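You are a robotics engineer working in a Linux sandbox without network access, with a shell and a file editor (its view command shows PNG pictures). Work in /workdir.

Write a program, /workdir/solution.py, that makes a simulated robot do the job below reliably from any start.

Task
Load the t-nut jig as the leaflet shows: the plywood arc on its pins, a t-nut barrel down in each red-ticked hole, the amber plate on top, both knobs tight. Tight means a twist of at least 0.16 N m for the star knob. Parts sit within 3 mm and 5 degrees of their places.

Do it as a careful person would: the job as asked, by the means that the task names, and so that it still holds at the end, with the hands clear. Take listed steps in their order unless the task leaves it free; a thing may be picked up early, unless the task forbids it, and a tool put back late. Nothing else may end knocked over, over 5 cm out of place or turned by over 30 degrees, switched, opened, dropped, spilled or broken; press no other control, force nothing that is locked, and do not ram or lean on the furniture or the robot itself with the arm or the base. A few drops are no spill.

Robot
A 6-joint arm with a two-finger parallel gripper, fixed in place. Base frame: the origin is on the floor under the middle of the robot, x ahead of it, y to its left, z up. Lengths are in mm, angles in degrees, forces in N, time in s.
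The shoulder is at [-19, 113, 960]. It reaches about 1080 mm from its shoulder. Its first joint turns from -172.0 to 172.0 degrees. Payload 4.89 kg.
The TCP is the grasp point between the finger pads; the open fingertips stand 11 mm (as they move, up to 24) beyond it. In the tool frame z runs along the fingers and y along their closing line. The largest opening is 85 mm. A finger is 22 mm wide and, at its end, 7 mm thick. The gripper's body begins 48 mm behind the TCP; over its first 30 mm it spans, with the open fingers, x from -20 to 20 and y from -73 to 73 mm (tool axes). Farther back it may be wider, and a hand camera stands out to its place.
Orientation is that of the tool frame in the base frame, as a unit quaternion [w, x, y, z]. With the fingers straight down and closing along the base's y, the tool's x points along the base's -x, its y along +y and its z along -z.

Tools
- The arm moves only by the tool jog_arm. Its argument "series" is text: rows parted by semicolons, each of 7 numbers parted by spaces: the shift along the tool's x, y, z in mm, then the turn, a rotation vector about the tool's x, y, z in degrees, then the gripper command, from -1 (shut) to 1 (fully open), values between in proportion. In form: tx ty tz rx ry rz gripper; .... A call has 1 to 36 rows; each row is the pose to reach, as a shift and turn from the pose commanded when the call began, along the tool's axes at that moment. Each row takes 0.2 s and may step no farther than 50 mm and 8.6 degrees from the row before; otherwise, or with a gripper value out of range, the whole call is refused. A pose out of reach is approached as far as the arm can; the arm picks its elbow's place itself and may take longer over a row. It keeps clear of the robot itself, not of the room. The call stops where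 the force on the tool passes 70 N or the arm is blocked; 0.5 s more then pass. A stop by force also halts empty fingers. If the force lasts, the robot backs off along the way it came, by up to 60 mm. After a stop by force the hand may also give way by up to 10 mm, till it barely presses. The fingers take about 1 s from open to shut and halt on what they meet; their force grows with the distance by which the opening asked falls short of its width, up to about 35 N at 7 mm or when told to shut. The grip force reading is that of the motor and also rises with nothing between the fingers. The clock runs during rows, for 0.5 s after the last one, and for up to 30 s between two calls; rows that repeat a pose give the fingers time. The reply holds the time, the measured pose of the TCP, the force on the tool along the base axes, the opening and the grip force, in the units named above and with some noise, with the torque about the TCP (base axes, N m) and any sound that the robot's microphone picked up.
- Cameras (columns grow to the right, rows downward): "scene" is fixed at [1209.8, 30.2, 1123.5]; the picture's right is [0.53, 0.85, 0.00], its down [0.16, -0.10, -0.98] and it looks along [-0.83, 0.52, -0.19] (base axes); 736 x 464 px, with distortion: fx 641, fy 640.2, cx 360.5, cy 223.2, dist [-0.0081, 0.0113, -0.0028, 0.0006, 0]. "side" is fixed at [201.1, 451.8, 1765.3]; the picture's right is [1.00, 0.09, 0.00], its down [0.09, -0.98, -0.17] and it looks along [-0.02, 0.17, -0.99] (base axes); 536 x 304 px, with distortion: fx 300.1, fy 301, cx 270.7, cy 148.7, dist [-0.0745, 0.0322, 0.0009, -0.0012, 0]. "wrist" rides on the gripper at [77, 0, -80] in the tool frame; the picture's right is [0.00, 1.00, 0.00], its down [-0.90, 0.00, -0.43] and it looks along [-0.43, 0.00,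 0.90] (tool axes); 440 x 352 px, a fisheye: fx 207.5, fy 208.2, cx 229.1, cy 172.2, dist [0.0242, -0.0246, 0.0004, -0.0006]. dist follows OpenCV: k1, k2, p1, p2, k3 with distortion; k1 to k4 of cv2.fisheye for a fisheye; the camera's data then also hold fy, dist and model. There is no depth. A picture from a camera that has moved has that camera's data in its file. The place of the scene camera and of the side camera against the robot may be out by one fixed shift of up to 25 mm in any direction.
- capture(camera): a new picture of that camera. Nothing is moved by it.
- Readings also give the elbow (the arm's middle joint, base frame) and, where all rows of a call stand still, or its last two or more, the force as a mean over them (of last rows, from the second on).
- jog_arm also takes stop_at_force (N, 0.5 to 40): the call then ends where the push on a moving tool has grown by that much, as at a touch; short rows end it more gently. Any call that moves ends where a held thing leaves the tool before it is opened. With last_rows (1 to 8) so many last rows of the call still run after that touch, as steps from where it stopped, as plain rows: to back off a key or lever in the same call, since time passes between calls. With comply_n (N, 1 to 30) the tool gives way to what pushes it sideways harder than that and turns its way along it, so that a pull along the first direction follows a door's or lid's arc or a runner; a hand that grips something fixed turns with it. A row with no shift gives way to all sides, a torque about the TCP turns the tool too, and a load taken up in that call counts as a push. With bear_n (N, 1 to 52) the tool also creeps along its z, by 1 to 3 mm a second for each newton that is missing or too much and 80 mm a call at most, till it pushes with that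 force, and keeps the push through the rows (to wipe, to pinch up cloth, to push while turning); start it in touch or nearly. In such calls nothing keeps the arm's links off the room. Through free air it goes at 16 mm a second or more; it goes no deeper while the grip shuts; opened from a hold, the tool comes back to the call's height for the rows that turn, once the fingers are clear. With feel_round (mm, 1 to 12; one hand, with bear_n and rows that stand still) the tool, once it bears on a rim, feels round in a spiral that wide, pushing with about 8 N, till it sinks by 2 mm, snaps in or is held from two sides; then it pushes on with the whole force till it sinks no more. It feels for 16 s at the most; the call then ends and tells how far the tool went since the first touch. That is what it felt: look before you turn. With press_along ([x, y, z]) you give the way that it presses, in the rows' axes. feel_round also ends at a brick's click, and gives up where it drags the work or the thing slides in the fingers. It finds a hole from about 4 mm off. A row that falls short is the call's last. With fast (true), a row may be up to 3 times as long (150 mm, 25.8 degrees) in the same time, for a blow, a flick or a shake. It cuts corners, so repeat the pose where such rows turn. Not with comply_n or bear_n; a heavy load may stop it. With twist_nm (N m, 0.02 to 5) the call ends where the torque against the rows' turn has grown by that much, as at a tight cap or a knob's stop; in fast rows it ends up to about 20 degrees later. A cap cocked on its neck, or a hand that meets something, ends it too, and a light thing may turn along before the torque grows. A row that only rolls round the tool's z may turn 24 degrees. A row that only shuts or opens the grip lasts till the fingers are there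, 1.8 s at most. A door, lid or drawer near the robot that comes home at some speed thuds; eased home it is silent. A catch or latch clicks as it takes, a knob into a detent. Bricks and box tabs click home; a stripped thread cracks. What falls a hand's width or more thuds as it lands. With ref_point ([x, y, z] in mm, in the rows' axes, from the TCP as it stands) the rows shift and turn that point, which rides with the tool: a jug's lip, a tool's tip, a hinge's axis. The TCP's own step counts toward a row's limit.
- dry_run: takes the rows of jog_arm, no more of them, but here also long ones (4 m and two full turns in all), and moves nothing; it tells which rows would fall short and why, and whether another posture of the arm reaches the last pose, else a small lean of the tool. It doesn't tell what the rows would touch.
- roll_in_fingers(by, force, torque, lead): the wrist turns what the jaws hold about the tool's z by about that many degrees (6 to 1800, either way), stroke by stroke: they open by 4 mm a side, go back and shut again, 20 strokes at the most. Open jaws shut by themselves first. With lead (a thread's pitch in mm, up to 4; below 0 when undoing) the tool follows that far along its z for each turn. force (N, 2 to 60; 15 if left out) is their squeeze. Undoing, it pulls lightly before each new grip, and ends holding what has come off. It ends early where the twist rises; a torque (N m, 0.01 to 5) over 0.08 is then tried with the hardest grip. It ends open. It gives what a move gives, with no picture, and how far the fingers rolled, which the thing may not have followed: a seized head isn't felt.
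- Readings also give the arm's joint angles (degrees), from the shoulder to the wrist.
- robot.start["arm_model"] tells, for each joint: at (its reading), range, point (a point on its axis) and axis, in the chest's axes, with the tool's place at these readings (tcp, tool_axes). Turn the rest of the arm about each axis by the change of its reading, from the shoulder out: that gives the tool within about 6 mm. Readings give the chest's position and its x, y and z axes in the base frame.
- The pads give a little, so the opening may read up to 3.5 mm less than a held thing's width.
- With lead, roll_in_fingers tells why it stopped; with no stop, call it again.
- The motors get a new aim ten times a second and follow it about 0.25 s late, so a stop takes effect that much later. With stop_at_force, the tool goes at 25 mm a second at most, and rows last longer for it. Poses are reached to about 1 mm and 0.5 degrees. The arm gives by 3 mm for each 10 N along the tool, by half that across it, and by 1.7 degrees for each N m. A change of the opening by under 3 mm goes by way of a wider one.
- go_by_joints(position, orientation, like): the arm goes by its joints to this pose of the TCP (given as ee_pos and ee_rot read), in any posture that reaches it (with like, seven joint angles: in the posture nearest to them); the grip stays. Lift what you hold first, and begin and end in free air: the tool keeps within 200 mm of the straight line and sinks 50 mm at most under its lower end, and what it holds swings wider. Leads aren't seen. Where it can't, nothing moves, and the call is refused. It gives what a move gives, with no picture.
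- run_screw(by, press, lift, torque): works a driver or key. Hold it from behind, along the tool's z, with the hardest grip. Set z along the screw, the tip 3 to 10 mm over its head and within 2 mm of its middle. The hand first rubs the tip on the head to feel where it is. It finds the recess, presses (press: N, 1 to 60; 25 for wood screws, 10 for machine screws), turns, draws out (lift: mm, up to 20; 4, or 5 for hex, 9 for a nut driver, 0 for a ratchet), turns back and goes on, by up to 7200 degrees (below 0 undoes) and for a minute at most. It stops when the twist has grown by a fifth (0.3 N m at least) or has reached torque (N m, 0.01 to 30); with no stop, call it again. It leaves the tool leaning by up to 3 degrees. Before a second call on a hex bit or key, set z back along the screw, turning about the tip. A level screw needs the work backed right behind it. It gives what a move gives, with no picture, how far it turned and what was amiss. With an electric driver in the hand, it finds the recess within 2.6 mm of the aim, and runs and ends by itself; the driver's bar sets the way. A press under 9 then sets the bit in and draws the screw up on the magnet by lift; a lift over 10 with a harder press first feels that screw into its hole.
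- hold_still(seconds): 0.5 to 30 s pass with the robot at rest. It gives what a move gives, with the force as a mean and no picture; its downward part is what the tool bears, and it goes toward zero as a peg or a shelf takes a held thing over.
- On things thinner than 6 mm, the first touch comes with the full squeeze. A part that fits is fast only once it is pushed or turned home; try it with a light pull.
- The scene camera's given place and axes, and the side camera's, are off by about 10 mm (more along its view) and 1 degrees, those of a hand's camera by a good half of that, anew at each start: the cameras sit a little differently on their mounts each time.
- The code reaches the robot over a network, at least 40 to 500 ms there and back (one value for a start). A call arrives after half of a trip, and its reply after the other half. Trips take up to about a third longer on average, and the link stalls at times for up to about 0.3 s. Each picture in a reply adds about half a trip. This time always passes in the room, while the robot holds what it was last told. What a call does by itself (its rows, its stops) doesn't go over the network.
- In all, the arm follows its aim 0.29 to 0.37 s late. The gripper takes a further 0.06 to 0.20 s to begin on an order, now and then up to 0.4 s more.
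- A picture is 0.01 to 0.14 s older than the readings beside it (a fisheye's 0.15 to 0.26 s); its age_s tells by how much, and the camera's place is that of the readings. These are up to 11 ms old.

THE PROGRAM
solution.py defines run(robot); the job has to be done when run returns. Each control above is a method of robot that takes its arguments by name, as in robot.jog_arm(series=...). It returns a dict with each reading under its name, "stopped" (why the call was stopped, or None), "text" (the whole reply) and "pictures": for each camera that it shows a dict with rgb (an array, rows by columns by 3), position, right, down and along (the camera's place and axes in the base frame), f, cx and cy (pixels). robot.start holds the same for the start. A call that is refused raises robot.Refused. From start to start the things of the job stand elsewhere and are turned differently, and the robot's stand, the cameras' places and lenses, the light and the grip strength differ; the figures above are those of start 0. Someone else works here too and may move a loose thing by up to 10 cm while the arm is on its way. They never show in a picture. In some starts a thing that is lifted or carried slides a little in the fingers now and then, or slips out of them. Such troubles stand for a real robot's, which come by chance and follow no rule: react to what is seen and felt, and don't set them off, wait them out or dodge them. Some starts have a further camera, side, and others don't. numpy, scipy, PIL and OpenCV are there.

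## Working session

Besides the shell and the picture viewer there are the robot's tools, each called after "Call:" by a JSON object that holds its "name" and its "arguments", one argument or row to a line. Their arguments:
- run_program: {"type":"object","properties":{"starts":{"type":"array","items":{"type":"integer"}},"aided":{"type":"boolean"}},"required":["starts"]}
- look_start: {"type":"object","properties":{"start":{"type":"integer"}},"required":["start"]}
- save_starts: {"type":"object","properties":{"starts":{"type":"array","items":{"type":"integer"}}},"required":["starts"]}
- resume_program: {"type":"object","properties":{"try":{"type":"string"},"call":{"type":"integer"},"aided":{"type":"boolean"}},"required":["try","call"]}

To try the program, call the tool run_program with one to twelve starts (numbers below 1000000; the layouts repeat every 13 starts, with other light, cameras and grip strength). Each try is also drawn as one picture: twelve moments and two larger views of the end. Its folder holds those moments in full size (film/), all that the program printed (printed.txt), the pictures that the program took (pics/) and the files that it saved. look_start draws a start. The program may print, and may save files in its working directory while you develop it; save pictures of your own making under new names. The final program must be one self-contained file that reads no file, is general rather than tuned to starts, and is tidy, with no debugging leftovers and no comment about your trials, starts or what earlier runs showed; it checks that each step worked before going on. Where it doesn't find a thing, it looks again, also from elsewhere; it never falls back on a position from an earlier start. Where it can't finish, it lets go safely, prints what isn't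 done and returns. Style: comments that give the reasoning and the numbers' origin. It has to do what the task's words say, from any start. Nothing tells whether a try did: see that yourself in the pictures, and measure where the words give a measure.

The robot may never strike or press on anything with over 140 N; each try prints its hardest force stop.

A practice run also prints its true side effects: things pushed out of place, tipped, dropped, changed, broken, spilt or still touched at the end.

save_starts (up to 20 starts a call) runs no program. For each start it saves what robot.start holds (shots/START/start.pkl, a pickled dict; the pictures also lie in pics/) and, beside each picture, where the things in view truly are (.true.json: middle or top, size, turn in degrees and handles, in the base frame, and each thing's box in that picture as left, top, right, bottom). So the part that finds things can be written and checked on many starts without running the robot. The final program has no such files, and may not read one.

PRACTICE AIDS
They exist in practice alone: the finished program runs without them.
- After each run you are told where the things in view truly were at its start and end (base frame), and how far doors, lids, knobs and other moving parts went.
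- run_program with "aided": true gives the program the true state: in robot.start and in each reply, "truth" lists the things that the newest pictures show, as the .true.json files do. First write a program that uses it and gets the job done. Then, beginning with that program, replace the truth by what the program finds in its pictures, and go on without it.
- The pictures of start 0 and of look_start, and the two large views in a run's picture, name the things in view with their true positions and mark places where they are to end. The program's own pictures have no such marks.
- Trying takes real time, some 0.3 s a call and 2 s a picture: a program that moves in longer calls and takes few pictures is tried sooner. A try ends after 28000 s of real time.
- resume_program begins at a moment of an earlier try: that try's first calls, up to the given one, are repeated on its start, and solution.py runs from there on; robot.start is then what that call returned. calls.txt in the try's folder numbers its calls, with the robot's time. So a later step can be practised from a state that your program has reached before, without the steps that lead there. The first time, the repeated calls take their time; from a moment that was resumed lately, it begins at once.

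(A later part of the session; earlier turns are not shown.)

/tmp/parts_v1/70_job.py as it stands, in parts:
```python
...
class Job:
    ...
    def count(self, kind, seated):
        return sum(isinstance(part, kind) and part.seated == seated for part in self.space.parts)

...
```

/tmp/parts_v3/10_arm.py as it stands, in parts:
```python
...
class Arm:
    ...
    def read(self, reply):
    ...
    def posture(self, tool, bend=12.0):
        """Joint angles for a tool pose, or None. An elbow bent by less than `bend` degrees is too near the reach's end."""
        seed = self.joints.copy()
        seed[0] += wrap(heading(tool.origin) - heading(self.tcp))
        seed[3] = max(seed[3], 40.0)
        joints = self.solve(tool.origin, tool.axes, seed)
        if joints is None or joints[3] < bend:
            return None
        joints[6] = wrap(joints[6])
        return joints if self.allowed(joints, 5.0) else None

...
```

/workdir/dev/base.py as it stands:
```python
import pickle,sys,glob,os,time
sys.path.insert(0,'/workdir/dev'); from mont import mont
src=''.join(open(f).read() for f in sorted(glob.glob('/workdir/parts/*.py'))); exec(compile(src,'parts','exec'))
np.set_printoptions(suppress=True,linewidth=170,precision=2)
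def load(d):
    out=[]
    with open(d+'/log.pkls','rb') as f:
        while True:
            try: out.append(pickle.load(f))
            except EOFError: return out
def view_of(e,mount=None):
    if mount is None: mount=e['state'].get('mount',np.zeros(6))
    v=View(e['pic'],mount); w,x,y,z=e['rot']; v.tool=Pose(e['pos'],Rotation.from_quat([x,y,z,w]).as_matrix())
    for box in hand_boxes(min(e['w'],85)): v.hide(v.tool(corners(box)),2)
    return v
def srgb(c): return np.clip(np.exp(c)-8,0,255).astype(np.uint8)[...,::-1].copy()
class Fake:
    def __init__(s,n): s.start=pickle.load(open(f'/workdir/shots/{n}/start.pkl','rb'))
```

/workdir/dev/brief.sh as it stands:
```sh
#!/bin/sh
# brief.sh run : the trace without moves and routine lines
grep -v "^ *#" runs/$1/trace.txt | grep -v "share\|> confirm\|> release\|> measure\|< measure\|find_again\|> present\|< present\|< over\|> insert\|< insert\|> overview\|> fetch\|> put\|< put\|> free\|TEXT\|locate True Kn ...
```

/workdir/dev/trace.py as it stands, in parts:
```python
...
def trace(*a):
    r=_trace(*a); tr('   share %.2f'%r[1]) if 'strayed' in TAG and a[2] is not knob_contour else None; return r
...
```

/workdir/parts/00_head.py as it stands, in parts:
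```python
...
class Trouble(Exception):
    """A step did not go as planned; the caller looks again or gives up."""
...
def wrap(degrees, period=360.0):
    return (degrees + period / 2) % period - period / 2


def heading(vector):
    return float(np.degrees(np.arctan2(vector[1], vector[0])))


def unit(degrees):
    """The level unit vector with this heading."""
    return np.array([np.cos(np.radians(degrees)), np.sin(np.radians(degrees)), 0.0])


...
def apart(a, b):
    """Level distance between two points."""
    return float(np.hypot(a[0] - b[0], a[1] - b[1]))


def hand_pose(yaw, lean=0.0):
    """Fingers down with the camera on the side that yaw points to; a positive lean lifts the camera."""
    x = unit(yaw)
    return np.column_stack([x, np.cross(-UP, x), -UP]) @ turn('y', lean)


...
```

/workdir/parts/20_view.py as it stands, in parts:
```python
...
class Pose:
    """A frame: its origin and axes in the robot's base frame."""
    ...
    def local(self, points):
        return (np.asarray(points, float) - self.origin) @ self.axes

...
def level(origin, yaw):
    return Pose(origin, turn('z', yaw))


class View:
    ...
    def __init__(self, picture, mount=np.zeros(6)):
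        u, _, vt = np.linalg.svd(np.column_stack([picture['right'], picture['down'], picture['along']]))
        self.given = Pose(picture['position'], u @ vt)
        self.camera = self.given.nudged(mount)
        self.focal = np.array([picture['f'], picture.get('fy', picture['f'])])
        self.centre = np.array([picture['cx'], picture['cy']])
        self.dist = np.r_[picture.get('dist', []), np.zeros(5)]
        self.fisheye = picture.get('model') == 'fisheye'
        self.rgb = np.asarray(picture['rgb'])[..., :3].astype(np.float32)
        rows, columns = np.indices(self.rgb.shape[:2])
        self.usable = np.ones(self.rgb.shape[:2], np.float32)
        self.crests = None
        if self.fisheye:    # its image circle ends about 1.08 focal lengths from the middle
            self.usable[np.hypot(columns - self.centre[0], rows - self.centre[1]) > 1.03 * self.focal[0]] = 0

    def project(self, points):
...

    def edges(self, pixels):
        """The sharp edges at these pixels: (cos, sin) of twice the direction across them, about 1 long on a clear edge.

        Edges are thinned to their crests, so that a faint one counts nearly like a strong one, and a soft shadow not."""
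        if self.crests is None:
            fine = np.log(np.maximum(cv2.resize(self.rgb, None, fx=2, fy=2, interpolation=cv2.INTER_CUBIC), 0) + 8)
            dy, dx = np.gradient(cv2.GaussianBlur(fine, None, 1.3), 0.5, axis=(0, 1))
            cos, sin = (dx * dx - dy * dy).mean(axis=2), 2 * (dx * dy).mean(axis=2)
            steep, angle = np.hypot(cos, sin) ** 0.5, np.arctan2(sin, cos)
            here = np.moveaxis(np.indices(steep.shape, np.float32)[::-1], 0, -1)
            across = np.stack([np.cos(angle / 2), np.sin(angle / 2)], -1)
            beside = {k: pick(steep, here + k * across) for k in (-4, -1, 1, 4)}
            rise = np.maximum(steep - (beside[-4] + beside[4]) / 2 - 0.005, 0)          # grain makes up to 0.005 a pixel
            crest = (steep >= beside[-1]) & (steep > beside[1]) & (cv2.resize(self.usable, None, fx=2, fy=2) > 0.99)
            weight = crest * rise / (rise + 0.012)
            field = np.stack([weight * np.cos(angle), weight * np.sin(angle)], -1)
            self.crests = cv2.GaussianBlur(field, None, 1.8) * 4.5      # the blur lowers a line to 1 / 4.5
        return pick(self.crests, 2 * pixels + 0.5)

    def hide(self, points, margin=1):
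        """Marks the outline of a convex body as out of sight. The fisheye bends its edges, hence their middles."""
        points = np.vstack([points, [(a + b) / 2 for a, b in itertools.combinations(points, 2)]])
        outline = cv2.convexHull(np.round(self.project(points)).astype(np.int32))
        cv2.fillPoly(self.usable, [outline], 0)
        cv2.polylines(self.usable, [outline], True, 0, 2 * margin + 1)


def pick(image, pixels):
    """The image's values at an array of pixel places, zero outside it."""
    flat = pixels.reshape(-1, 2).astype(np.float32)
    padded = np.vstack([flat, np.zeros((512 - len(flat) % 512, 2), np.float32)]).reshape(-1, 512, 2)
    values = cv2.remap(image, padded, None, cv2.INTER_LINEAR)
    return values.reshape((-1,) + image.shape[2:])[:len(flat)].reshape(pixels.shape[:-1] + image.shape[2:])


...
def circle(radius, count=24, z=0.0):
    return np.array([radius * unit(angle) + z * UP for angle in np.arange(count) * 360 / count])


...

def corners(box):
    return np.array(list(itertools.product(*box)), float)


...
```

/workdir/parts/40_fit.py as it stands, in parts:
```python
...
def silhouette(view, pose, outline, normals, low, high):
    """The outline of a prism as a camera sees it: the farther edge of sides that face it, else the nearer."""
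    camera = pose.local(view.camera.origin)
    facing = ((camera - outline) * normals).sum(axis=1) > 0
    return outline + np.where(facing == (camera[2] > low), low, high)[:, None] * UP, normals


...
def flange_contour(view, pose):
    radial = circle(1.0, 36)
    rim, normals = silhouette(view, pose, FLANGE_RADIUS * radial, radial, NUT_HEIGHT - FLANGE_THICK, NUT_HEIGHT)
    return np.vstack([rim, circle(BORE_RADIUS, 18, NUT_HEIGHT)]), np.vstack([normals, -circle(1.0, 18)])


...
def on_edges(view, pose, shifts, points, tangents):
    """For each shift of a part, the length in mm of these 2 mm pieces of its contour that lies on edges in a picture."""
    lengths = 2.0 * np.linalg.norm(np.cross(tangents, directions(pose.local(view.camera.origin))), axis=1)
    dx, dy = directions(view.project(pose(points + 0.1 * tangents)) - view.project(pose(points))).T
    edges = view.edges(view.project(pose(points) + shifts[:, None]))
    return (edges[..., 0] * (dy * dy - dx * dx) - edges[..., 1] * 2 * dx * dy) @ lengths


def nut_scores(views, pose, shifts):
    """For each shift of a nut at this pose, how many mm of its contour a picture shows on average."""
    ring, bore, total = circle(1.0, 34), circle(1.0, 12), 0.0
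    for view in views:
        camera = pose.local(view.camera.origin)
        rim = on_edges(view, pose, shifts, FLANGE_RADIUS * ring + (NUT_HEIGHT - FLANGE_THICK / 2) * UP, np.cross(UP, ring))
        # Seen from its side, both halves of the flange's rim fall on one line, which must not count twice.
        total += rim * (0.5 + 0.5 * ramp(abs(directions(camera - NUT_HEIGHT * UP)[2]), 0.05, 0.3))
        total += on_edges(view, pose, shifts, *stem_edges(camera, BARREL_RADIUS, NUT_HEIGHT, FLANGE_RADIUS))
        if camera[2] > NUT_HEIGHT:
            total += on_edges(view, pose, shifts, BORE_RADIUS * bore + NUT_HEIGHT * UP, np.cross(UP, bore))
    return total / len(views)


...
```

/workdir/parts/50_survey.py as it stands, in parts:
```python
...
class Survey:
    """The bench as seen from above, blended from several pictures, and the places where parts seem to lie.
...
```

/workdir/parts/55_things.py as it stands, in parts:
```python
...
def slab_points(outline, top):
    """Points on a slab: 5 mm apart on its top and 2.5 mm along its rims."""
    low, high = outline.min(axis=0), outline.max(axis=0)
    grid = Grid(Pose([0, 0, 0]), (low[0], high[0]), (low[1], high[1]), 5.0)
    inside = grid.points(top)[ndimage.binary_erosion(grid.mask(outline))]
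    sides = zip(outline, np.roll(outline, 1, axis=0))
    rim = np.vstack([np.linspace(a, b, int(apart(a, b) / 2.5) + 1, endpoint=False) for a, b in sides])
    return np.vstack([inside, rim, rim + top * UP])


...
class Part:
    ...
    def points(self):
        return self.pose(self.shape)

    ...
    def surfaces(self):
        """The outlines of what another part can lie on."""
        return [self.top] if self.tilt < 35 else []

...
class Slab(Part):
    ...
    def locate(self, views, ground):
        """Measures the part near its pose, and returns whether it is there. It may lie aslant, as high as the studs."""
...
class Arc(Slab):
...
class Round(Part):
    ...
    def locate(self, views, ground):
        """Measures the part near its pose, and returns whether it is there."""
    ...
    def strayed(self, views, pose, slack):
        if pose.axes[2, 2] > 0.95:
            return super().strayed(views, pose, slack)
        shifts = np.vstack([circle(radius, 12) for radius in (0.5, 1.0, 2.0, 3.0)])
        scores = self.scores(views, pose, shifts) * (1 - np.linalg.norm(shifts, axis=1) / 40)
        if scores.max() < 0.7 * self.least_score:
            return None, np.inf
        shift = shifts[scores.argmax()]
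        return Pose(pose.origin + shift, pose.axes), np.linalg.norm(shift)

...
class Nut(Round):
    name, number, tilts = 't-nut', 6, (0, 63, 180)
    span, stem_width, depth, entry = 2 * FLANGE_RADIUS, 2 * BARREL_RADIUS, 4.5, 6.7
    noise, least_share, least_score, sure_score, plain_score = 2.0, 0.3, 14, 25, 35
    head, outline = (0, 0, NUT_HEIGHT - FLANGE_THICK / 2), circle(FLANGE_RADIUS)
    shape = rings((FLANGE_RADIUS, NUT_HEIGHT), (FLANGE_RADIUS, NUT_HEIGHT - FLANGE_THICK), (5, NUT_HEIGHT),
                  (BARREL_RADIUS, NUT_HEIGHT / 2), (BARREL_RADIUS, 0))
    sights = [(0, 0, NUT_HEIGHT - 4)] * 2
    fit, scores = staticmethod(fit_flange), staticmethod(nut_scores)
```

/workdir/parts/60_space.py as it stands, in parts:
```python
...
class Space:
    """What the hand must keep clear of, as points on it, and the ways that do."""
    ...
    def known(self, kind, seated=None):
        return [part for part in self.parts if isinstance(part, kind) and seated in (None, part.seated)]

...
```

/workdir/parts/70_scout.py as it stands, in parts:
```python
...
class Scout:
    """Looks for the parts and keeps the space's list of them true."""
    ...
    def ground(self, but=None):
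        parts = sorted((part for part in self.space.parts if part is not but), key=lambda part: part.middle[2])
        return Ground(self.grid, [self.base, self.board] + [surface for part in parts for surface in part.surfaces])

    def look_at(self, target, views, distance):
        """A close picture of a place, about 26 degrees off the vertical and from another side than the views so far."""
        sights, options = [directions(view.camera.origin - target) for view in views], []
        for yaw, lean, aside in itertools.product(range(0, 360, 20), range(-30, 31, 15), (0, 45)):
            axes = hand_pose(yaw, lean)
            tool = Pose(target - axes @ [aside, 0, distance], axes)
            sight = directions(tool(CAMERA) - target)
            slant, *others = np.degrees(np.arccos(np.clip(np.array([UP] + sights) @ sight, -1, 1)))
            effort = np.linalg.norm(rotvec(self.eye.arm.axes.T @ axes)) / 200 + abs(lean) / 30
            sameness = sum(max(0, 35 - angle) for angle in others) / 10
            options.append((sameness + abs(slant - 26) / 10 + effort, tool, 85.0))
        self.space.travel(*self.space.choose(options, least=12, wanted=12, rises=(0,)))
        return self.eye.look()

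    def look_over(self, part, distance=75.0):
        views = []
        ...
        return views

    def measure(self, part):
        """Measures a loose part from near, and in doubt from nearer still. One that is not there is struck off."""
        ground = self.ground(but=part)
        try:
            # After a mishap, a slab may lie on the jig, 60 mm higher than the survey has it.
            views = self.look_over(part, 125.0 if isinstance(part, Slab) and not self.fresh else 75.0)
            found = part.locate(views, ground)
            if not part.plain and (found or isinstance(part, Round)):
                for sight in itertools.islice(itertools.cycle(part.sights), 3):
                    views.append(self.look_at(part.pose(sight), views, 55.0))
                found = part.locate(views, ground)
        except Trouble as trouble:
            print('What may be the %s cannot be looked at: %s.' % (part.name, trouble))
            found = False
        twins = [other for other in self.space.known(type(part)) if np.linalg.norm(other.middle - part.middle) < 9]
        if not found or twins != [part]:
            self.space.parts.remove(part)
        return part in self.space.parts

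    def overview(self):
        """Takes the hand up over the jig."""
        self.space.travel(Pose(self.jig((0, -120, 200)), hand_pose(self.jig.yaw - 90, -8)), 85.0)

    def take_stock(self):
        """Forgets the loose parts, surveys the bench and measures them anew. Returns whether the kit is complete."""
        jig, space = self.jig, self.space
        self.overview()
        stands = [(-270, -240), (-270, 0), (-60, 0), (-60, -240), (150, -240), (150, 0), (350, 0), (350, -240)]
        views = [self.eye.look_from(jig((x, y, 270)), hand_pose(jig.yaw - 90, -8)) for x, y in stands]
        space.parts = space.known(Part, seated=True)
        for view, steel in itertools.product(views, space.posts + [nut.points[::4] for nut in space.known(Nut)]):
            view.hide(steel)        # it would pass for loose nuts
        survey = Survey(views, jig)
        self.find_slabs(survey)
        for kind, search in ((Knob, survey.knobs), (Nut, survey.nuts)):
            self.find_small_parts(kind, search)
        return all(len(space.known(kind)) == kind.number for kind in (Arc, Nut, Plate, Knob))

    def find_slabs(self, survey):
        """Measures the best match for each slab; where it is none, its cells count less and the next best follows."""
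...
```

```bash
cd /workdir; f=runs/017_start15/trace.txt; n=$(grep -n "fell short" $f | head -1 | cut -d: -f1); sed -n "$((n-16)),$((n+8))p" $f | sed 's/^ *//; s/  */ /g' | cut -c1-230; tail -22 runs/017_start18/trace.txt | sed 's/^ *//; s/  */ /g' | cut -c1-200
```

```text
< strayed [P([349.77 810.57 757.49] rv[-0.1 0. -0.15]) 0.45] of P([349.75 810.62 757.9 ] rv[ 0. 0. -0.]) rel P([ 0.03 -0.05 -0.41] rv[-0.1 0. -0.15]) TRUE [350.0, 814.0, 765.0] yaw 0.0 tilt 0 1s
< load Arc@[349.75 812.95 765.4 ]/0 s1.00 1038s
> load_nuts Arc@[349.75 812.95 765.4 ]/0 s1.00
#365 jog_ t790 [299.2 814.2 847.3] yaw 240.10 lean -0.06 side 0.10 w 85.2 F [ 0.4 -0.1 -0.1] rows 14 
#367 pic 110
#368 jog_ t794 [400.1 812.5 848.9] yaw 260.02 lean -0.01 side -0.16 w 85.2 F [-0.3 -0.6 -0.1] rows 3 
#370 pic 111
#371 jog_ t800 [399.9 815.4 847.8] yaw -19.92 lean -0.04 side -0.23 w 85.2 F [-0.6 0. 0. ] rows 11 
#373 pic 112
#374 jog_ t804 [299.1 814. 846.9] yaw 39.77 lean 0.51 side -0.06 w 85.2 F [-0.3 0.2 0.4] rows 8 
#376 pic 113
> load Nut P([304.17 801.55 766.2 ] rv[ 0. 0. -0.])
> put Nut P([304.17 801.55 766.2 ] rv[ 0. 0. -0.])
> fetch Nut
> grasp Nut@[244.94 884.71 762.29]/168 s28.79 P([228.35 884.58 784.08] rv[151.81 0. 96.71]) 20.00
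#377 jog_ t810 [236.8 873.7 830.5] yaw 2.95 lean 56.56 side 4.19 w 20.0 F [-0.4 -0.9 0.9] rows 11 
<! grasp the arm fell short of its aim
<! fetch the arm fell short of its aim
<! put the arm fell short of its aim
> free 
#380 jog_ t814 [237. 873.6 830.4] yaw 2.90 lean 56.56 side 4.29 w 27.9 F [ 0.5 0. -0.8] rows 2 
#381 jog_ t816 [237. 876. 860.4] yaw 2.90 lean 56.56 side 4.29 w 27.9 F [ 0. 0. -0.6] rows 6 {'comply_n': 20} 
> take_stock 
> overview 
#382 jog_ t821 [350.2 692.3 939.6] yaw 269.99 lean -8.11 side -0.16 w 84.9 F [ 0.2 0. -0.4] rows 15 
#1534 jog_ t3188 [ 453.5 -720.1 823.1] yaw -40.24 lean 0.07 side -0.15 w 84.9 F [0.2 0.4 0. ] rows 11 
#1536 pic 454
#1537 jog_ t3195 [ 453.4 -720. 823.3] yaw 122.26 lean -0.05 side 0.16 w 84.9 F [ 0.2 0. -0.9] rows 22 
#1538 jog_ t3199 [ 453.8 -720.3 823.3] yaw 239.90 lean -0.06 side 0.10 w 84.9 F [-0.5 0.3 -0.2] rows 16 
#1540 pic 455
< locate True Nut@[ 450.88 -717.66 765.04]/62 s26.97 yaw 156.3 11s
< measure True 46s
< take_stock True 211s
> put Nut P([ 399.69 -798.86 766.01] rv[ 0. 0. 179.95])
> fetch Nut
> grasp Nut@[ 538.43 -661.59 747.36]/180 s25.10 P([ 549.97 -650.1 769.2 ] rv[ 44.79 -108.14 28.54]) 20.00
#1541 jog_ t3212 [ 541.1 -657.9 801.9] yaw 225.72 lean 58.12 side 1.10 w 19.6 F [-0.3 0.2 -0.2] rows 9 
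<! grasp the arm fell short of its aim
<! fetch the arm fell short of its aim
<! put the arm fell short of its aim
<! load the t-nut could not be loaded
<! load_nuts the t-nut could not be loaded
> free 
#1544 jog_ t3216 [ 540.9 -658. 801.6] yaw 225.72 lean 58.12 side 1.10 w 27.6 F [ 0.3 -1.1 0. ] rows 2 
#1545 jog_ t3218 [ 541.2 -657.9 831.3] yaw 225.69 lean 57.98 side 1.16 w 27.6 F [ 0.1 -0.3 -0.3] rows 7 {'comply_n': 20} 
> overview 
#1546 jog_ t3223 [ 400.4 -640.8 941.4] yaw 90.24 lean -8.03 side -0.10 w 85.2 F [ 0.7 -0.1 -0.3] rows 20 
```

```bash
cd /workdir; cat > /tmp/j.py <<'EOF'
exec(open('/workdir/dev/base.py').read())
import re
print(Arm(Fake(5)).model['range'].tolist())
for run,n in (('017_start18',5),('017_start15',2),('016_start14',1),('016_start27',1),('015_start27',1),('016_start16',3),('016_start18',5),('017_start14',1),('017_start27',1),('017_start22',9),('017_start16',3)):
    a=Arm(Fake(n)); seen=set()
    for l in open('/workdir/runs/%s/trace.txt'%run):
        m=re.search(r'jog_ t\d+ \[(.*?)\] yaw ([-\d.]+) lean ([-\d.]+) side ([-\d.]+)',l)
        if m and float(m[3])>52 and 'comply' not in l and 'rows 2' not in l:
            p=np.array(m[1].split(),float); key=(tuple(np.round(p/40)),round(float(m[2])/10))
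            if key in seen: continue
            seen.add(key); ax=hand_pose(float(m[2]),float(m[3])); j=a.posture(Pose(p,ax))
            print(run,p,m[2],m[3],m[4],'rel yaw %.0f'%wrap(float(m[2])-heading(p)),j)
EOF
python3 /tmp/j.py; cat runs/017_start18/calls.txt | sed -n '1539,1543p' | cut -c1-400; grep -rn "dry_run" dev/*.py | head -3
```

```text
[[-170.0, 170.0], [-95.0, 112.0], [0.0, 0.0], [2.0, 164.0], [-66.0, 273.0], [-170.0, 170.0], [-175.0, 175.0]]
017_start18 [ 552.4 -651.9  815.2] 210.26 64.86 -0.29 rel yaw -100 [-47.32  71.13   0.    39.47  85.97 152.14 -62.6 ]
017_start18 [ 539.2 -657.4  802.1] 226.05 57.91 1.47 rel yaw -83 [-48.95  63.23   0.    63.53 134.69 147.57 -99.36]
017_start18 [ 555.3 -662.2  814.5] 221.60 61.06 -9.15 rel yaw -88 [-47.81  65.96   0.    54.67 119.57 151.06 -88.77]
017_start18 [ 519.1 -654.4  800. ] 224.95 58.00 -0.37 rel yaw -83 [-49.89  61.81   0.    67.06 136.55 147.68 -99.07]
017_start18 [ 541.1 -657.9  801.9] 225.72 58.12 1.10 rel yaw -84 [-48.83  63.57   0.    62.76 133.61 147.83 -98.58]
017_start15 [236.8 873.7 830.5] 2.95 56.56 4.19 rel yaw -72 [  82.73   70.36    0.     44.51  129.86  145.23 -108.07]
017_start15 [371.5 736.6 814. ] 165.04 64.75 -0.23 rel yaw 102 [43.45 71.34  0.   34.12 57.45 39.61 34.74]
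017_start15 [370.1 731.2 813.9] 149.90 64.83 -0.17 rel yaw 87 [41.51 59.69  0.   61.33 87.13 30.81 51.97]
017_start15 [370.  728.2 814.4] 134.85 64.58 0.13 rel yaw 72 [ 40.52  54.41   0.    79.81 125.2   25.76  80.  ]
017_start15 [367.7 729.8 813.2] 135.20 64.97 -0.10 rel yaw 72 [ 40.69  54.7    0.    79.52 124.67  25.4   79.44]
017_start15 [369.7 736.8 814.9] 164.54 64.96 0.10 rel yaw 101 [43.45 70.72  0.   35.41 58.26 39.11 35.06]
017_start15 [365.4 725.9 812.6] 120.19 65.31 0.16 rel yaw 57 [ 40.77  55.6    0.    90.03 167.44  26.71 114.13]
016_start14 [451.2 455.7 794.2] 224.96 63.02 -0.02 rel yaw 180 [38.72 66.7   0.   43.48 47.31 95.56 -2.84]
016_start14 [533.8 339.8 801.3] 194.78 65.15 -0.10 rel yaw 162 [20.22 63.22  0.   50.55 48.72 85.07  2.29]
016_start27 [450.7 457.8 793.5] 225.12 63.18 0.01 rel yaw 180 [38.9  67.1   0.   42.85 46.91 95.55 -2.81]
016_start27 [533.4 340.4 799.2] 194.82 64.88 0.03 rel yaw 162 [20.28 63.17  0.   50.86 49.25 85.06  2.33]
016_start27 [855.4 261.9 800.5] 90.14 60.09 0.08 rel yaw 73 [ -5.95  60.58   0.    65.29 115.45  30.47  77.95]
016_start27 [570.4 325.6 791.7] -75.16 63.55 -0.18 rel yaw -105 [ 38.61  50.25   0.    83.18  94.41 145.02 -45.32]
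015_start27 [467.8 439.4 794.1] 225.19 63.17 0.18 rel yaw -178 [37.14 66.69  0.   43.61 47.36 97.18 -3.65]
015_start27 [538.7 369.6 792.7] 164.92 66.01 -0.20 rel yaw 130 [14.08 58.96  0.   61.56 57.53 63.57 12.78]
015_start27 [479.  451.6 791.8] 224.99 66.10 0.09 rel yaw -178 [37.35 73.16  0.   31.95 39.2  96.99 -3.11]
016_start16 [634.3 119.3 793.4] 119.55 63.10 -0.34 rel yaw 109 [-17.02  48.36   0.    82.69  76.01  52.16  23.24]
016_start16 [787.9  35.5 831.4] 44.84 64.97 -0.17 rel yaw 42 [-24.99  50.28   0.   105.37 192.11  31.73 130.99]
017_start14 [438.2 567.2 814. ] 194.83 64.78 0.01 rel yaw 143 [37.57 76.33  0.   21.66 35.04 69.53 10.13]
017_start14 [512.6 528.8 830.2] -74.67 65.05 0.14 rel yaw -121 [ 52.74  67.18   0.    39.62  54.24 136.08 -28.88]
017_start14 [513.1 529.6 813.8] -75.01 65.29 0.25 rel yaw -121 [ 52.72  68.8    0.    38.86  54.6  135.94 -28.39]
017_start14 [510.4 528.1 814.2] -60.13 64.84 -0.26 rel yaw -106 [ 54.86  59.64   0.    59.53  77.19 145.12 -42.36]
017_start14 [664.1 588.8 828.7] -14.89 59.79 0.32 rel yaw -56 [  47.77   62.91    0.     69.66  170.81  140.15 -135.75]
017_start14 [665.1 588.5 813.9] -14.84 59.93 0.20 rel yaw -56 [  47.72   64.48    0.     69.13  172.12  140.17 -136.01]
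017_start14 [472.7 421.7 792.8] 165.13 62.66 -0.31 rel yaw 123 [19.83 52.53  0.   73.42 68.11 59.63 17.64]
017_start14 [534.3 339.2 800.7] 194.99 64.79 -0.02 rel yaw 163 [20.23 63.05  0.   50.81 49.17 85.27  2.24]
017_start14 [451.3 455.8 793.5] 225.19 62.79 0.02 rel yaw 180 [38.78 66.6   0.   43.69 47.65 95.7  -2.94]
017_start14 [619.3 331.  798.3] 135.18 59.98 0.06 rel yaw 107 [ 3.93 51.83  0.   73.78 76.83 49.39 29.7 ]
017_start27 [462.7 562.6 814.6] -74.97 64.98 -0.16 rel yaw -126 [ 56.83  70.74   0.    34.26  50.   132.49 -25.31]
017_start27 [473.1 423.9 793.4] 165.20 62.86 -0.02 rel yaw 123 [19.99 52.79  0.   72.89 67.64 59.49 17.58]
017_start27 [455.9 440.7 793.8] 164.81 63.19 0.11 rel yaw 121 [21.63 52.08  0.   74.55 68.89 57.67 18.66]
017_start27 [534.1 339.6 801. ] 195.20 65.06 -0.12 rel yaw 163 [20.31 63.27  0.   50.45 48.75 85.37  2.16]
017_start27 [556.3 509.6 800.7] 89.96 59.80 0.07 rel yaw 47 [ 17.8   49.41   0.   107.64 184.86  34.65 122.66]
017_start27 [450.8 457.8 793.2] 225.00 62.96 0.13 rel yaw 180 [38.86 66.95  0.   43.09 47.22 95.46 -2.8 ]
017_start22 [139.1 573.7 793.1] 179.84 64.84 0.04 rel yaw 103 [50.53 45.17  0.   91.08 82.83 45.54 27.46]
017_start22 [120.2 589.5 813.8] 269.94 64.93 0.25 rel yaw -169 [ 76.21  65.5    0.    43.84  45.05 102.42  -5.92]
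017_start22 [ 97.9 566.  795.8] -89.97 57.59 0.11 rel yaw -170 [ 77.17  57.21   0.    60.25  60.53 100.83  -6.98]
017_start16 [640.2 190.4 792.7] 209.73 62.95 -0.42 rel yaw -167 [ 11.83  68.03   0.    41.06  47.3  105.9   -8.36]
017_start16 [679.5 127.3 799.8] 254.94 65.07 0.03 rel yaw -116 [ 16.46  56.27   0.    67.79  75.67 140.65 -34.48]
017_start16 [720.5  70.7 800.5] -45.13 60.03 0.30 rel yaw -51 [   9.29   52.49    0.    107.61  205.48  134.77 -145.15]
017_start16 [721.7  71.9 801.3] -44.92 60.10 -0.05 rel yaw -51 [   9.36   52.5     0.    107.45  205.52  134.71 -145.35]
017_start16 [721.4  50.7 801.2] 45.10 59.83 0.17 rel yaw 41 [-25.57  46.92   0.   117.09 193.62  35.33 124.89]
017_start16 [720.7  50.6 800.3] 44.73 59.71 -0.51 rel yaw 41 [-25.54  47.01   0.   117.28 194.27  35.62 125.39]
1539 3200.0 s hold_still
1540 3200.1 s capture
1541 3212.4 s jog_arm
1542 3213.5 s hold_still
1543 3214.6 s hold_still
```

```bash
cd /workdir; for r in 14 22 27 21 18; do echo "== $r"; sh dev/brief.sh 017_start$r 400 | grep "DROP\|> grasp\|<! grasp\|<! shove\|> shove\|<! present\|<! set_down\|< strayed.*TRUE" | awk '/> grasp/{g=$0; s=""; next} /< strayed/{ if(s=="") {sub(/.*TRUE/,"TRUE"); s=$0}; next} /<! grasp/{print substr(g,1,60), s, $0; next} /<! present dev/{next} {print}' | cut -c1-200; done
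```

```text
== 14
> grasp Arc@[480.28 457.46 747.17]/0 s1.00 P([529.64 410.69  TRUE [481.0, 458.0, 747.0] yaw -40.0 tilt 0 0s <! grasp the plywood arc is not where it was measured
DROP Arc 1 7
> grasp Nut@[422.83 562.98 761.55]/178 s33.38 P([438.53 567. TRUE [423.0, 564.0, 748.0] yaw 107.0 tilt 0 0s <! grasp the fingers did not close on the t-nut
DROP Nut 3 6
> grasp Nut@[517.56 514.47 761.02]/173 s34.91 P([513.15 530. TRUE [518.0, 515.0, 748.0] yaw 96.0 tilt 0 0s <! grasp the fingers did not close on the t-nut
> grasp Nut@[518.25 514.47 761.55]/179 s37.24 P([510.16 528. TRUE [518.0, 515.0, 748.0] yaw 96.0 tilt 0 0s <! grasp the fingers did not close on the t-nut
> grasp Nut@[679.24 583.96 761.34]/179 s36.28 P([665.3 587.7 TRUE [680.0, 585.0, 748.0] yaw -34.0 tilt 0 0s <! grasp the fingers did not close on the t-nut
> shove Nut@[540.6 537.63 747.7 ]/89 s19.37
<! shove the fingers find no room at the t-nut
> shove Nut@[774.06 467.18 751.48]/89 s17.75
<! shove the fingers find no room at the t-nut
> grasp Nut@[843.02 134.31 754.2 ]/60 s20.68 P([848.36 131.4 TRUE [741.0, 393.0, 774.0] yaw -178.0 tilt 0 0s <! grasp the t-nut is not where it was measured
> grasp Nut@[842.85 134.49 754.32]/60 s20.47 P([848.28 131.8 TRUE [741.0, 393.0, 774.0] yaw -178.0 tilt 0 0s <! grasp the fingers did not close on the t-nut
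> grasp Nut@[843.36 135.09 755.36]/63 s20.25 P([851.71 130.4 TRUE [741.0, 393.0, 774.0] yaw -178.0 tilt 0 0s <! grasp the t-nut is not where it was measured
DROP Plate 5 7
DROP Knob 5 10
== 22
DROP Arc 16 22
> grasp Nut@[134.66 682.41 760.91]/155 s21.34 P([138.47 680. TRUE [138.0, 680.0, 748.0] yaw -10.0 tilt 0 0s <! grasp the fingers did not close on the t-nut
DROP Nut 5 6
> grasp Nut@[134.51 681.91 760.53]/155 s21.80 P([137.28 680. TRUE [138.0, 680.0, 748.0] yaw -10.0 tilt 0 0s <! grasp the t-nut is not where it was measured
> grasp Nut@[119.98 573.45 761.22]/178 s31.32 P([119.96 589. TRUE [120.0, 573.0, 748.0] yaw 121.0 tilt 0 0s <! grasp the fingers did not close on the t-nut
DROP Nut 5 11
DROP Plate 6 7
> shove Plate@[317.99 605.2 745.51]/0 s0.73
<! shove the fingers find no room at the amber plate
> shove Plate@[318.12 605.1 744.95]/0 s0.74
<! shove the fingers find no room at the amber plate
> shove Plate@[318.05 605.27 745.19]/0 s0.71
<! shove the fingers find no room at the amber plate
> shove Plate@[318.01 605.2 745.06]/0 s0.74
<! shove the fingers find no room at the amber plate
> shove Plate@[318.14 605.12 744.8 ]/0 s0.76
<! shove the fingers find no room at the amber plate
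> shove Plate@[318.17 605.04 745.11]/0 s0.75
<! shove the fingers find no room at the amber plate
> shove Plate@[318.19 605.09 745.02]/0 s0.75
<! shove the fingers find no room at the amber plate
== 27
DROP Arc 3 6
DROP Nut 4 7
> grasp Nut@[466.64 546.49 761.26]/178 s34.48 P([462.44 562. TRUE [467.0, 546.0, 748.0] yaw 170.0 tilt 0 0s <! grasp the fingers did not close on the t-nut
DROP Nut 0 7
DROP Plate 4 7
DROP Knob 9 10
== 21
DROP Nut 5 6
DROP Nut 4 6
DROP Knob 6 7
<! present the star knob has slid in the fingers
== 18
DROP Nut 4 5
<! present the held thing left the tool
DROP Nut 2 7
> grasp Nut@[ 538.54 -661.29 747.36]/180 s23.88 P([ 552.66 -  <! grasp the force on the tool passed its limit at 73 N (the readings are from after the stop)
<! set_down the held thing left the tool
> grasp Nut@[ 538.28 -661.07 747.36]/180 s25.19 P([ 549.82 -  <! grasp the arm fell short of its aim
> grasp Nut@[ 538.26 -661.02 747.36]/180 s24.20 P([ 549.79 -  <! grasp the arm fell short of its aim
> grasp Nut@[ 538.5 -661.03 747.36]/180 s24.52 P([ 550.04 -6  <! grasp the arm fell short of its aim
> grasp Nut@[ 538.43 -661.59 747.36]/180 s25.10 P([ 549.97 -  <! grasp the arm fell short of its aim
```

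```bash
cd /workdir; python3 - <<'EOF'
def sub(f,a,b,n=1):
    s=open('/workdir/'+f).read(); assert s.count(a)>=1,(f,a); open('/workdir/'+f,'w').write(s.replace(a,b) if n==0 else s.replace(a,b,n))
f='parts/20_view.py'
sub(f,"        self.crests = None\n","        self.crests, self.known_edges = None, []\n")
s=open('/workdir/'+f).read()
a=s.index("    def edges(self, pixels):"); b=s.index("    def hide(self")
s=s[:a]+'''    def edges(self, pixels):
        """The sharp edges at these pixels: cos and sin of twice the direction across them, about 1 long if clear."""
        if self.crests is None:
            self.crests = self.find_crests()
        return pick(self.crests, 2 * pixels + 0.5)

    def find_crests(self):
        """The picture's edges at twice its size. They are thinned to their crests, so that a faint one counts nearly
        like a strong one, and a soft shadow not. Those that run along a known edge are left out."""
        fine = np.log(np.maximum(cv2.resize(self.rgb, None, fx=2, fy=2, interpolation=cv2.INTER_CUBIC), 0) + 8)
        dy, dx = np.gradient(cv2.GaussianBlur(fine, None, 1.3), 0.5, axis=(0, 1))
        cos, sin = (dx * dx - dy * dy).mean(axis=2), 2 * (dx * dy).mean(axis=2)
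        steep, angle = np.hypot(cos, sin) ** 0.5, np.arctan2(sin, cos)
        here = np.moveaxis(np.indices(steep.shape, np.float32)[::-1], 0, -1)
        across = np.stack([np.cos(angle / 2), np.sin(angle / 2)], -1)
        beside = {k: pick(steep, here + k * across) for k in (-4, -1, 1, 4)}
        rise = np.maximum(steep - (beside[-4] + beside[4]) / 2 - 0.005, 0)      # grain makes up to 0.005 a pixel
        crest = (steep >= beside[-1]) & (steep > beside[1]) & (cv2.resize(self.usable, None, fx=2, fy=2) > 0.99)
        along = np.zeros_like(across)
        for outline in self.known_edges:
            pixels = 2 * self.project(outline) + 0.5
            for a, b in zip(pixels, np.roll(pixels, 1, axis=0)):
                cv2.line(along, np.int32(a), np.int32(b), unit(heading(b - a))[:2], 12)
        crest &= ~along.any(axis=-1) | (np.abs((along * across).sum(axis=-1)) > np.sin(np.radians(12)))
        weight = crest * rise / (rise + 0.012)
        field = np.stack([weight * np.cos(angle), weight * np.sin(angle)], -1)
        return cv2.GaussianBlur(field, None, 1.8) * 4.5     # the blur lowers a line to 1 / 4.5

'''+s[b:]
s=s.replace('''def corners(box):''','''def rim(outline, spacing):
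    """Points along an outline."""
    sides = zip(outline, np.roll(outline, -1, axis=0))
    return np.vstack([np.linspace(a, b, int(apart(a, b) / spacing) + 1, endpoint=False) for a, b in sides])


def corners(box):''')
open('/workdir/'+f,'w').write(s)
f='parts/55_things.py'
sub(f,'''    sides = zip(outline, np.roll(outline, 1, axis=0))
    rim = np.vstack([np.linspace(a, b, int(apart(a, b) / 2.5) + 1, endpoint=False) for a, b in sides])
    return np.vstack([inside, rim, rim + top * UP])
''','''    return np.vstack([inside, rim(outline, 2.5), rim(outline, 2.5) + top * UP])
''')
sub(f,"return [self.top] if self.tilt < 35 else []","return [self.top] if self.seated or isinstance(self, Slab) else []")
f='parts/40_fit.py'
sub(f,"    rim, normals = silhouette(","    edge, normals = silhouette(")
sub(f,"np.vstack([rim, circle(BORE_RADIUS, 18, NUT_HEIGHT)])","np.vstack([edge, circle(BORE_RADIUS, 18, NUT_HEIGHT)])")
sub(f,"        rim = on_edges(","        flange = on_edges(")
sub(f,"total += rim * (","total += flange * (")
f='parts/70_scout.py'
sub(f,'''    def look_at(self''','''    def blank(self, views, but=None):
        """Keeps what is known from passing for a small part in these pictures: the slabs' edges, the posts, and the
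        small parts that are seated."""
        edges = [top - down * UP for top in (self.base, self.board) if top is not None for down in (0, BASE_TOP)]
        for slab in self.space.known(Slab):
            edges += [slab.top, slab.pose(slab.outline)]
        bodies = self.space.posts + [part.points[::4] for part in self.space.known(Round, seated=True)]
        for view in views:
            view.known_edges = [rim(edge, 10.0) for edge in edges]
            for body in bodies:
                view.hide(body)
        return views

    def look_at(self''')
EOF
cat > dev/f5.py <<'EOF'
# offline: nut scores of true and false candidates, with known edges left out. f5.py out runs..
exec(open('/workdir/dev/base.py').read())
import re
out=[]; rng=np.random.default_rng(0)
for d in sys.argv[2:]:
    L=load(d); jig=level(*L[-1]['state']['jig']); cur=None; done=set(); slabs={}; todo=[]
    space=Space(None,jig); sc=Scout(None,jig,space); sc.measure=lambda s:True
    sc.find_slabs(Survey([view_of(e) for e in L if e['tag'].endswith('take_stock')][:8],jig)) if 0 else None
    E=[e for e in L if e['tag'].endswith('take_stock')][:8]; sc.find_slabs(Survey([view_of(e) for e in E],jig))
    for line in open(d+'/trace.txt'):
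        m=re.search(r'< locate True (Arc|Plate)@\[(.*?)\]/(\d+) .*? yaw ([-\d.]+)',line)
        if m:
            K=Arc if m[1]=='Arc' else Plate; p=K(level([0,0,0],float(m[4]))); p.pose=level(np.array(m[2].split(),float)-p.middle,float(m[4])); slabs[K]=p if int(m[3])<2 else None
        if '< load Arc' in line: slabs[Arc]=Arc(Pose(jig(18*UP),jig.axes))
        m=re.search(r'> measure (Nut)@\[(.*?)\]',line)
        if m: cur=(m[1],np.array(m[2].split(),float),[])
        m=re.search(r'pic (\d+)',line)
        if m and cur: cur[2].append(int(m[1]))
        m=re.search(r'< locate \w+ Nut.*? s([\d.]+)',line)
        if m: old=float(m[1])
        if '< measure' in line and cur:
            kind,place,idx=cur; cur=None
            if len(idx)<5 or None in slabs.values(): continue
            T=list({tuple(t['centre']):t for i in idx for t in L[i]['truth'] or []}.values()); c=[t for t in T if 'long t-nut' in t['name']]
            if not c: continue
            t=min(c,key=lambda t:apart(place,t['centre'])); e=apart(place,t['centre'])
            key=(tuple(np.round(place[:2]/25)),t['tilt']//20 if e<9 else -1)
            if key in done or 9<=e<24 or (e>=24 and old<14.5): continue
            done.add(key); todo.append((place,idx,t,e,old,list(slabs.values()),c))
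    for place,idx,t,e,old,sl,c in todo:
        space.parts=list(sl)
        for n in c:
            if abs(n['centre'][2]-774.5)<1.6 and n['tilt']<5 and not(n is t and e<9): p=Nut(level(np.array(n['centre'])-7.65*UP,0)); p.seated=True; space.parts.append(p)
        V=sc.blank([view_of(L[i]) for i in idx]); part=Nut(level(place,0)); part.locate(V,sc.ground())
        per=[nut_scores([v],part.pose,np.zeros((1,3)))[0] for v in V]
        print(d[-7:],'TRUE ' if e<9 else 'false',np.round(jig.local(place)[:2]),'old %.1f new %.1f tilt %.0f'%(old,part.score,part.tilt),'/%d err %.1f'%(t['tilt'],np.linalg.norm(part.middle-t['centre'])) if e<9 else '',np.round(per),flush=True)
    del L
EOF
(timeout 560 python3 dev/f5.py x runs/017_start{14,16,22,21} > /tmp/a.txt 2>&1 & timeout 560 python3 dev/f5.py x runs/017_start{15,27} runs/016_start{20,18,16,17,15} > /tmp/b.txt 2>&1; wait); cat /tmp/a.txt /tmp/b.txt | sort -k2,2 -s | tr -s ' '
```

```text
start14 TRUE [-166. -184.] old 28.1 new 28.1 tilt 63 /63 err 1.3 [44. 26. 31. 19. 21.]
start14 TRUE [ -70. -208.] old 27.1 new 26.8 tilt 180 /180 err 1.2 [17. 27. 31. 21. 37.]
start14 TRUE [-129. -7.] old 16.7 new 21.0 tilt 58 /63 err 0.7 [10. 25. 20. 22. 27.]
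start14 TRUE [ -60. -167.] old 27.5 new 27.5 tilt 63 /62 err 0.3 [11. 22. 38. 29. 37.]
start14 TRUE [-176. -114.] old 25.4 new 25.4 tilt 63 /63 err 0.5 [21. 32. 11. 27. 35.]
start16 TRUE [ -61. -138.] old 25.3 new 25.4 tilt 180 /180 err 0.8 [31. 18. 23. 27. 28.]
start16 TRUE [ -93. -124.] old 25.9 new 25.9 tilt 63 /63 err 0.4 [31. 27. 25. 18. 28.]
start16 TRUE [ -84. -118.] old 25.4 new 25.4 tilt 63 /63 err 0.4 [16. 26. 27. 25. 33.]
start16 TRUE [ -9. -79.] old 31.1 new 29.1 tilt 180 /180 err 0.6 [39. 25. 28. 29. 25.]
start22 TRUE [-150. 55.] old 23.7 new 23.4 tilt 57 /63 err 1.4 [20. 11. 26. 35. 25.]
start22 TRUE [-69. -15.] old 28.6 new 22.1 tilt 65 /64 err 0.2 [25. 14. 37. 20. 14.]
start22 TRUE [-88. 1.] old 48.0 new 40.1 tilt 0 /0 err 0.8 [44. 36. 37. 44. 33.]
start21 TRUE [-30. -46.] old 28.4 new 28.0 tilt 62 /62 err 0.6 [23. 38. 27. 35. 18.]
start21 TRUE [ -82. -136.] old 28.0 new 28.0 tilt 63 /62 err 0.5 [37. 28. 30. 20. 24.]
start21 TRUE [-115. -19.] old 30.9 new 29.8 tilt 60 /63 err 0.8 [40. 30. 25. 20. 33.]
start15 TRUE [ 8. -73.] old 45.2 new 41.9 tilt 0 /1 err 0.8 [39. 42. 52. 29. 44.]
start15 TRUE [-64. -96.] old 21.3 new 21.4 tilt 180 /180 err 0.6 [19. 20. 19. 19. 29.]
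start27 TRUE [ -70. -210.] old 24.9 new 24.7 tilt 180 /180 err 0.9 [22. 21. 22. 26. 32.]
start27 TRUE [-165. -184.] old 27.6 new 27.6 tilt 63 /63 err 0.8 [27. 30. 20. 23. 39.]
start27 TRUE [-193. -88.] old 52.3 new 50.2 tilt 0 /0 err 0.8 [41. 48. 56. 53. 49.]
start27 TRUE [-177. -45.] old 29.8 new 28.7 tilt 177 /180 err 0.7 [38. 22. 23. 30. 31.]
start27 TRUE [-205. -72.] old 29.8 new 29.8 tilt 63 /63 err 0.4 [39. 22. 10. 35. 43.]
start27 TRUE [-181. -186.] old 28.5 new 28.5 tilt 63 /63 err 0.8 [29. 46. 27. 15. 25.]
start27 TRUE [ -60. -166.] old 26.5 new 26.5 tilt 63 /63 err 0.4 [15. 15. 34. 29. 39.]
start27 TRUE [-180. -118.] old 22.8 new 22.8 tilt 63 /63 err 0.9 [ 7. 27. 35. 27. 18.]
start20 TRUE [ -7. -46.] old 27.0 new 26.5 tilt 58 /63 err 0.8 [22. 33. 28. 24. 25.]
start20 TRUE [ -58. -135.] old 25.7 new 25.7 tilt 63 /62 err 0.7 [10. 22. 38. 26. 33.]
start18 TRUE [-23. -30.] old 33.3 new 33.3 tilt 61 /63 err 0.8 [25. 25. 48. 38. 30.]
start16 TRUE [ -84. -142.] old 24.5 new 24.5 tilt 63 /63 err 0.5 [12. 23. 27. 25. 35.]
start16 TRUE [-148. -139.] old 25.4 new 25.4 tilt 63 /63 err 1.1 [17. 22. 24. 26. 38.]
start16 TRUE [-173. 27.] old 27.9 new 27.7 tilt 58 /63 err 1.3 [29. 44. 19. 22. 24.]
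start16 TRUE [ 3. -12.] old 30.9 new 27.6 tilt 178 /180 err 0.9 [31. 34. 24. 30. 18.]
start16 TRUE [ 9. -124.] old 25.8 new 25.8 tilt 63 /63 err 0.4 [ 9. 25. 26. 36. 34.]
start17 TRUE [-153. 21.] old 22.5 new 20.6 tilt 60 /63 err 0.9 [ 7. 26. 25. 13. 32.]
start17 TRUE [-102. -93.] old 34.7 new 34.7 tilt 63 /63 err 0.3 [49. 49. 20. 20. 35.]
start17 TRUE [-192. -178.] old 26.8 new 26.8 tilt 63 /63 err 0.4 [ 8. 19. 41. 30. 36.]
start17 TRUE [-128. -130.] old 25.8 new 25.8 tilt 180 /180 err 0.8 [27. 24. 24. 21. 33.]
start17 TRUE [-131. -120.] old 25.6 new 25.6 tilt 63 /63 err 0.3 [15. 26. 27. 36. 24.]
start15 TRUE [-147. -187.] old 26.2 new 26.2 tilt 63 /62 err 0.3 [17. 30. 22. 27. 35.]
start15 TRUE [-123. 76.] old 23.4 new 23.4 tilt 63 /63 err 1.1 [19. 30. 22. 19. 27.]
start15 TRUE [-87. 104.] old 30.1 new 30.1 tilt 63 /63 err 1.5 [38. 36. 34. 18. 24.]
start15 TRUE [-92. 83.] old 24.9 new 24.9 tilt 63 /63 err 0.3 [26. 29. 20. 24. 26.]
start14 false [-214. -178.] old 15.7 new 15.8 tilt 58 [24. 15. 12. 15. 14.]
start14 false [ 0. -69.] old 15.7 new 8.3 tilt 89 [ 6. 20. 1. 11. 3.]
start14 false [ 71. -186.] old 16.8 new 9.8 tilt 64 [ 1. 27. 14. 6. 1.]
start14 false [ 300. -118.] old 18.8 new 8.9 tilt 154 [ 6. 19. 11. 3. 6.]
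start14 false [110. 74.] old 19.0 new 5.4 tilt 86 [2. 8. 3. 7. 7.]
start14 false [110. -70.] old 16.4 new 7.9 tilt 90 [ 5. 20. 1. 13. 1.]
start14 false [-105. -69.] old 17.1 new 12.1 tilt 64 [26. 7. -0. 7. 21.]
start14 false [ 32. -69.] old 14.8 new 11.1 tilt 61 [19. 6. -1. 7. 25.]
start14 false [21. 69.] old 17.8 new 7.8 tilt 80 [ 1. 6. 9. 17. 6.]
start14 false [-7. 74.] old 18.3 new 5.5 tilt 60 [-1. 9. 2. 7. 10.]
start14 false [ 293. -123.] old 20.5 new 9.7 tilt 140 [ 7. 21. 7. 9. 5.]
start14 false [93. 72.] old 18.4 new 4.1 tilt 94 [5. 1. 1. 9. 4.]
start14 false [ 297. -118.] old 20.2 new 9.9 tilt 60 [ 0. 1. 18. 8. 22.]
start14 false [-225. -51.] old 16.0 new 9.1 tilt 90 [11. 20. 10. 1. 3.]
start14 false [ -7. -72.] old 17.0 new 8.6 tilt 64 [22. 6. 14. 1. -0.]
start14 false [150. 14.] old 17.6 new 5.9 tilt 60 [ 3. 1. 16. 5. 4.]
start14 false [44. 71.] old 16.8 new 5.8 tilt 51 [ 2. 7. 10. 10. -0.]
start14 false [-51. 69.] old 16.0 new 6.7 tilt 84 [ 5. 10. 2. 14. 3.]
start16 false [249. -78.] old 14.5 new 6.3 tilt 62 [-0. 4. 0. 12. 16.]
start16 false [ 225. -108.] old 16.3 new 6.4 tilt 120 [ 0. 2. 4. 26. 0.]
start16 false [-52. -72.] old 14.7 new 6.5 tilt 62 [22. 5. 6. 1. -1.]
start16 false [149. -7.] old 16.1 new 6.5 tilt 79 [ 9. -0. 2. 15. 6.]
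start16 false [ 244. -105.] old 16.6 new 6.5 tilt 89 [-0. 0. 1. 15. 16.]
start16 false [-67. -70.] old 17.1 new 6.8 tilt 63 [26. 7. 2. 1. -2.]
start16 false [150. 15.] old 19.8 new 8.7 tilt 88 [17. 1. 4. 16. 6.]
start16 false [ 279. -106.] old 15.2 new 5.7 tilt 95 [ 2. 25. 0. 1. -0.]
start16 false [-100. -70.] old 15.0 new 7.2 tilt 90 [ 9. 21. 4. -0. 2.]
start22 false [ 323. -195.] old 19.3 new 11.9 tilt 0 [ 7. 18. 7. 10. 13.]
start22 false [-268. -171.] old 15.3 new 10.9 tilt 89 [10. 22. 10. 3. 9.]
start22 false [-289. -168.] old 16.2 new 7.0 tilt 68 [11. 3. 17. 1. 3.]
start22 false [155. -48.] old 16.9 new 6.7 tilt 78 [7. 7. 7. 4. 8.]
start22 false [12. 69.] old 16.2 new 7.4 tilt 57 [ 1. 3. 6. 20. 6.]
start21 false [ 288. -100.] old 17.8 new 10.0 tilt 61 [ 0. 13. 33. 1. 4.]
start21 false [ 270. -100.] old 16.3 new 8.7 tilt 100 [-0. 33. 11. -0. 1.]
start21 false [ 252. -100.] old 17.1 new 8.6 tilt 33 [ 0. 2. 27. 7. 7.]
start21 false [ 290. -100.] old 16.6 new 10.0 tilt 62 [ 1. 17. 32. -0. 1.]
start15 false [ 261. -162.] old 16.7 new 5.6 tilt 120 [ 1. 1. 19. -0. 8.]
start15 false [ 330. -174.] old 18.2 new 8.7 tilt 0 [ 5. 5. 4. 10. 10.]
start15 false [ 315. -163.] old 17.8 new 6.0 tilt 109 [ 2. 6. 14. 7. 2.]
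start15 false [ 297. -165.] old 15.3 new 6.7 tilt 97 [-0. 32. 1. 1. 0.]
start15 false [ 279. -165.] old 18.3 new 6.7 tilt 97 [ 0. 31. 1. 1. 1.]
start27 false [ 71. -184.] old 15.7 new 10.4 tilt 175 [25. 10. 10. 2. 5.]
start27 false [ 296. -123.] old 18.2 new 10.0 tilt 180 [ 4. 32. 4. 5. 5.]
start27 false [ 17. -69.] old 15.6 new 6.1 tilt 97 [ 4. 6. 1. 8. 12.]
start20 false [ 134. -110.] old 18.4 new 11.2 tilt 64 [-1. 24. 12. 3. 18.]
start20 false [-117. 13.] old 18.8 new 5.3 tilt 68 [ 2. 3. 8. 13. 1.]
start20 false [134. -98.] old 16.6 new 11.6 tilt 63 [ 0. 13. 10. 3. 32.]
start16 false [-116. 12.] old 21.4 new 5.2 tilt 65 [5. 2. 8. 4. 7.]
```

```bash
cd /workdir; python3 - <<'EOF'
def sub(f,a,b,n=1):
    s=open('/workdir/'+f).read(); assert s.count(a)>=1,(f,a); open('/workdir/'+f,'w').write(s.replace(a,b) if n==0 else s.replace(a,b,n))
f='parts/70_scout.py'
sub(f,"def blank(self, views, but=None):","def blank(self, views):")
sub(f," if top is not None for down"," for down")
s=open('/workdir/'+f).read()
a=s.index("    def measure(self"); b=s.index("    def overview(")
s=s[:a]+'''    def measure(self, part):
        """Measures a loose part from near, and in doubt from nearer still. One that is not there is struck off."""
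        small, ground, found = isinstance(part, Round), self.ground(but=part), False
        with contextlib.suppress(Trouble):      # a place that the hand can't get near holds nothing for it
            # After a mishap, a slab may lie on the jig, 60 mm higher than the survey has it.
            views = self.look_over(part, 75.0 if small or self.fresh else 125.0)
            if not part.locate(self.blank(views) if small else views, ground) and not small:
                raise Trouble('no slab')
'''+s[b:]
a=s.index("        with contextlib.suppress(Trouble):      # a place"); b=s.index("    def overview(")
s=s[:a]+'''        # After a mishap, a slab may lie on the jig, 60 mm higher than the survey has it.
        with contextlib.suppress(Trouble):
            views = self.look_over(part, 75.0 if small or self.fresh else 125.0)
            found = part.locate(self.blank(views) if small else views, ground)
            if not part.plain and (found or small):
                for sight in itertools.islice(itertools.cycle(part.sights), 3):
                    views.append(self.look_at(part.pose(sight), views, 55.0))
                found = part.locate(self.blank(views) if small else views, ground)
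        twins = [other for other in self.space.known(type(part)) if apart(other.middle, part.middle) < 10]
        if not found or twins != [part]:
            self.space.parts.remove(part)
        return part in self.space.parts

'''+s[b:]
s=s.replace('''        for view, steel in itertools.product(views, space.posts + [nut.points[::4] for nut in space.known(Nut)]):
            view.hide(steel)        # it would pass for loose nuts
        survey = Survey(views, jig)
        self.find_slabs(survey)
''','''        survey = Survey(views, jig)
        self.find_slabs(survey)
        self.blank(views)
''')
open('/workdir/'+f,'w').write(s)
f='parts/55_things.py'
sub(f,"= 2.0, 0.3, 14, 25, 35","= 2.0, 0.3, 15, 19, 35")
sub(f,"scores.max() < 0.7 * self.least_score","scores.max() < 0.4 * self.least_score")
f='parts/10_arm.py'
sub(f,'''        """Joint angles for a tool pose, or None. An elbow bent by less than `bend` degrees is too near the reach's end."""''','''        """Joint angles for a tool pose, or None. An elbow bent by less than `bend` degrees is too near the reach's end,
        and a wrist folded beyond 142 degrees brings the hand too near the forearm."""''')
sub(f,"if joints is None or joints[3] < bend:","if joints is None or joints[3] < bend or joints[5] > 142:")
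EOF
sed -n '/def travel/,$p' parts/60_space.py | head -5; grep -n "strayed" runs/017_start16/trace.txt | grep -c None
```

```text
    def travel(self, goal, opening=None):
        """Takes the hand to a pose: up, across and down, no higher than keeps it and its load 9 mm clear.
        Near the end of its reach, the arm can only rise by drawing in."""
        arm, points, width = self.arm, self.points(), min(self.arm.width, 85.0)
        ends = (Pose(arm.aim, arm.aim_axes), goal)
7
```

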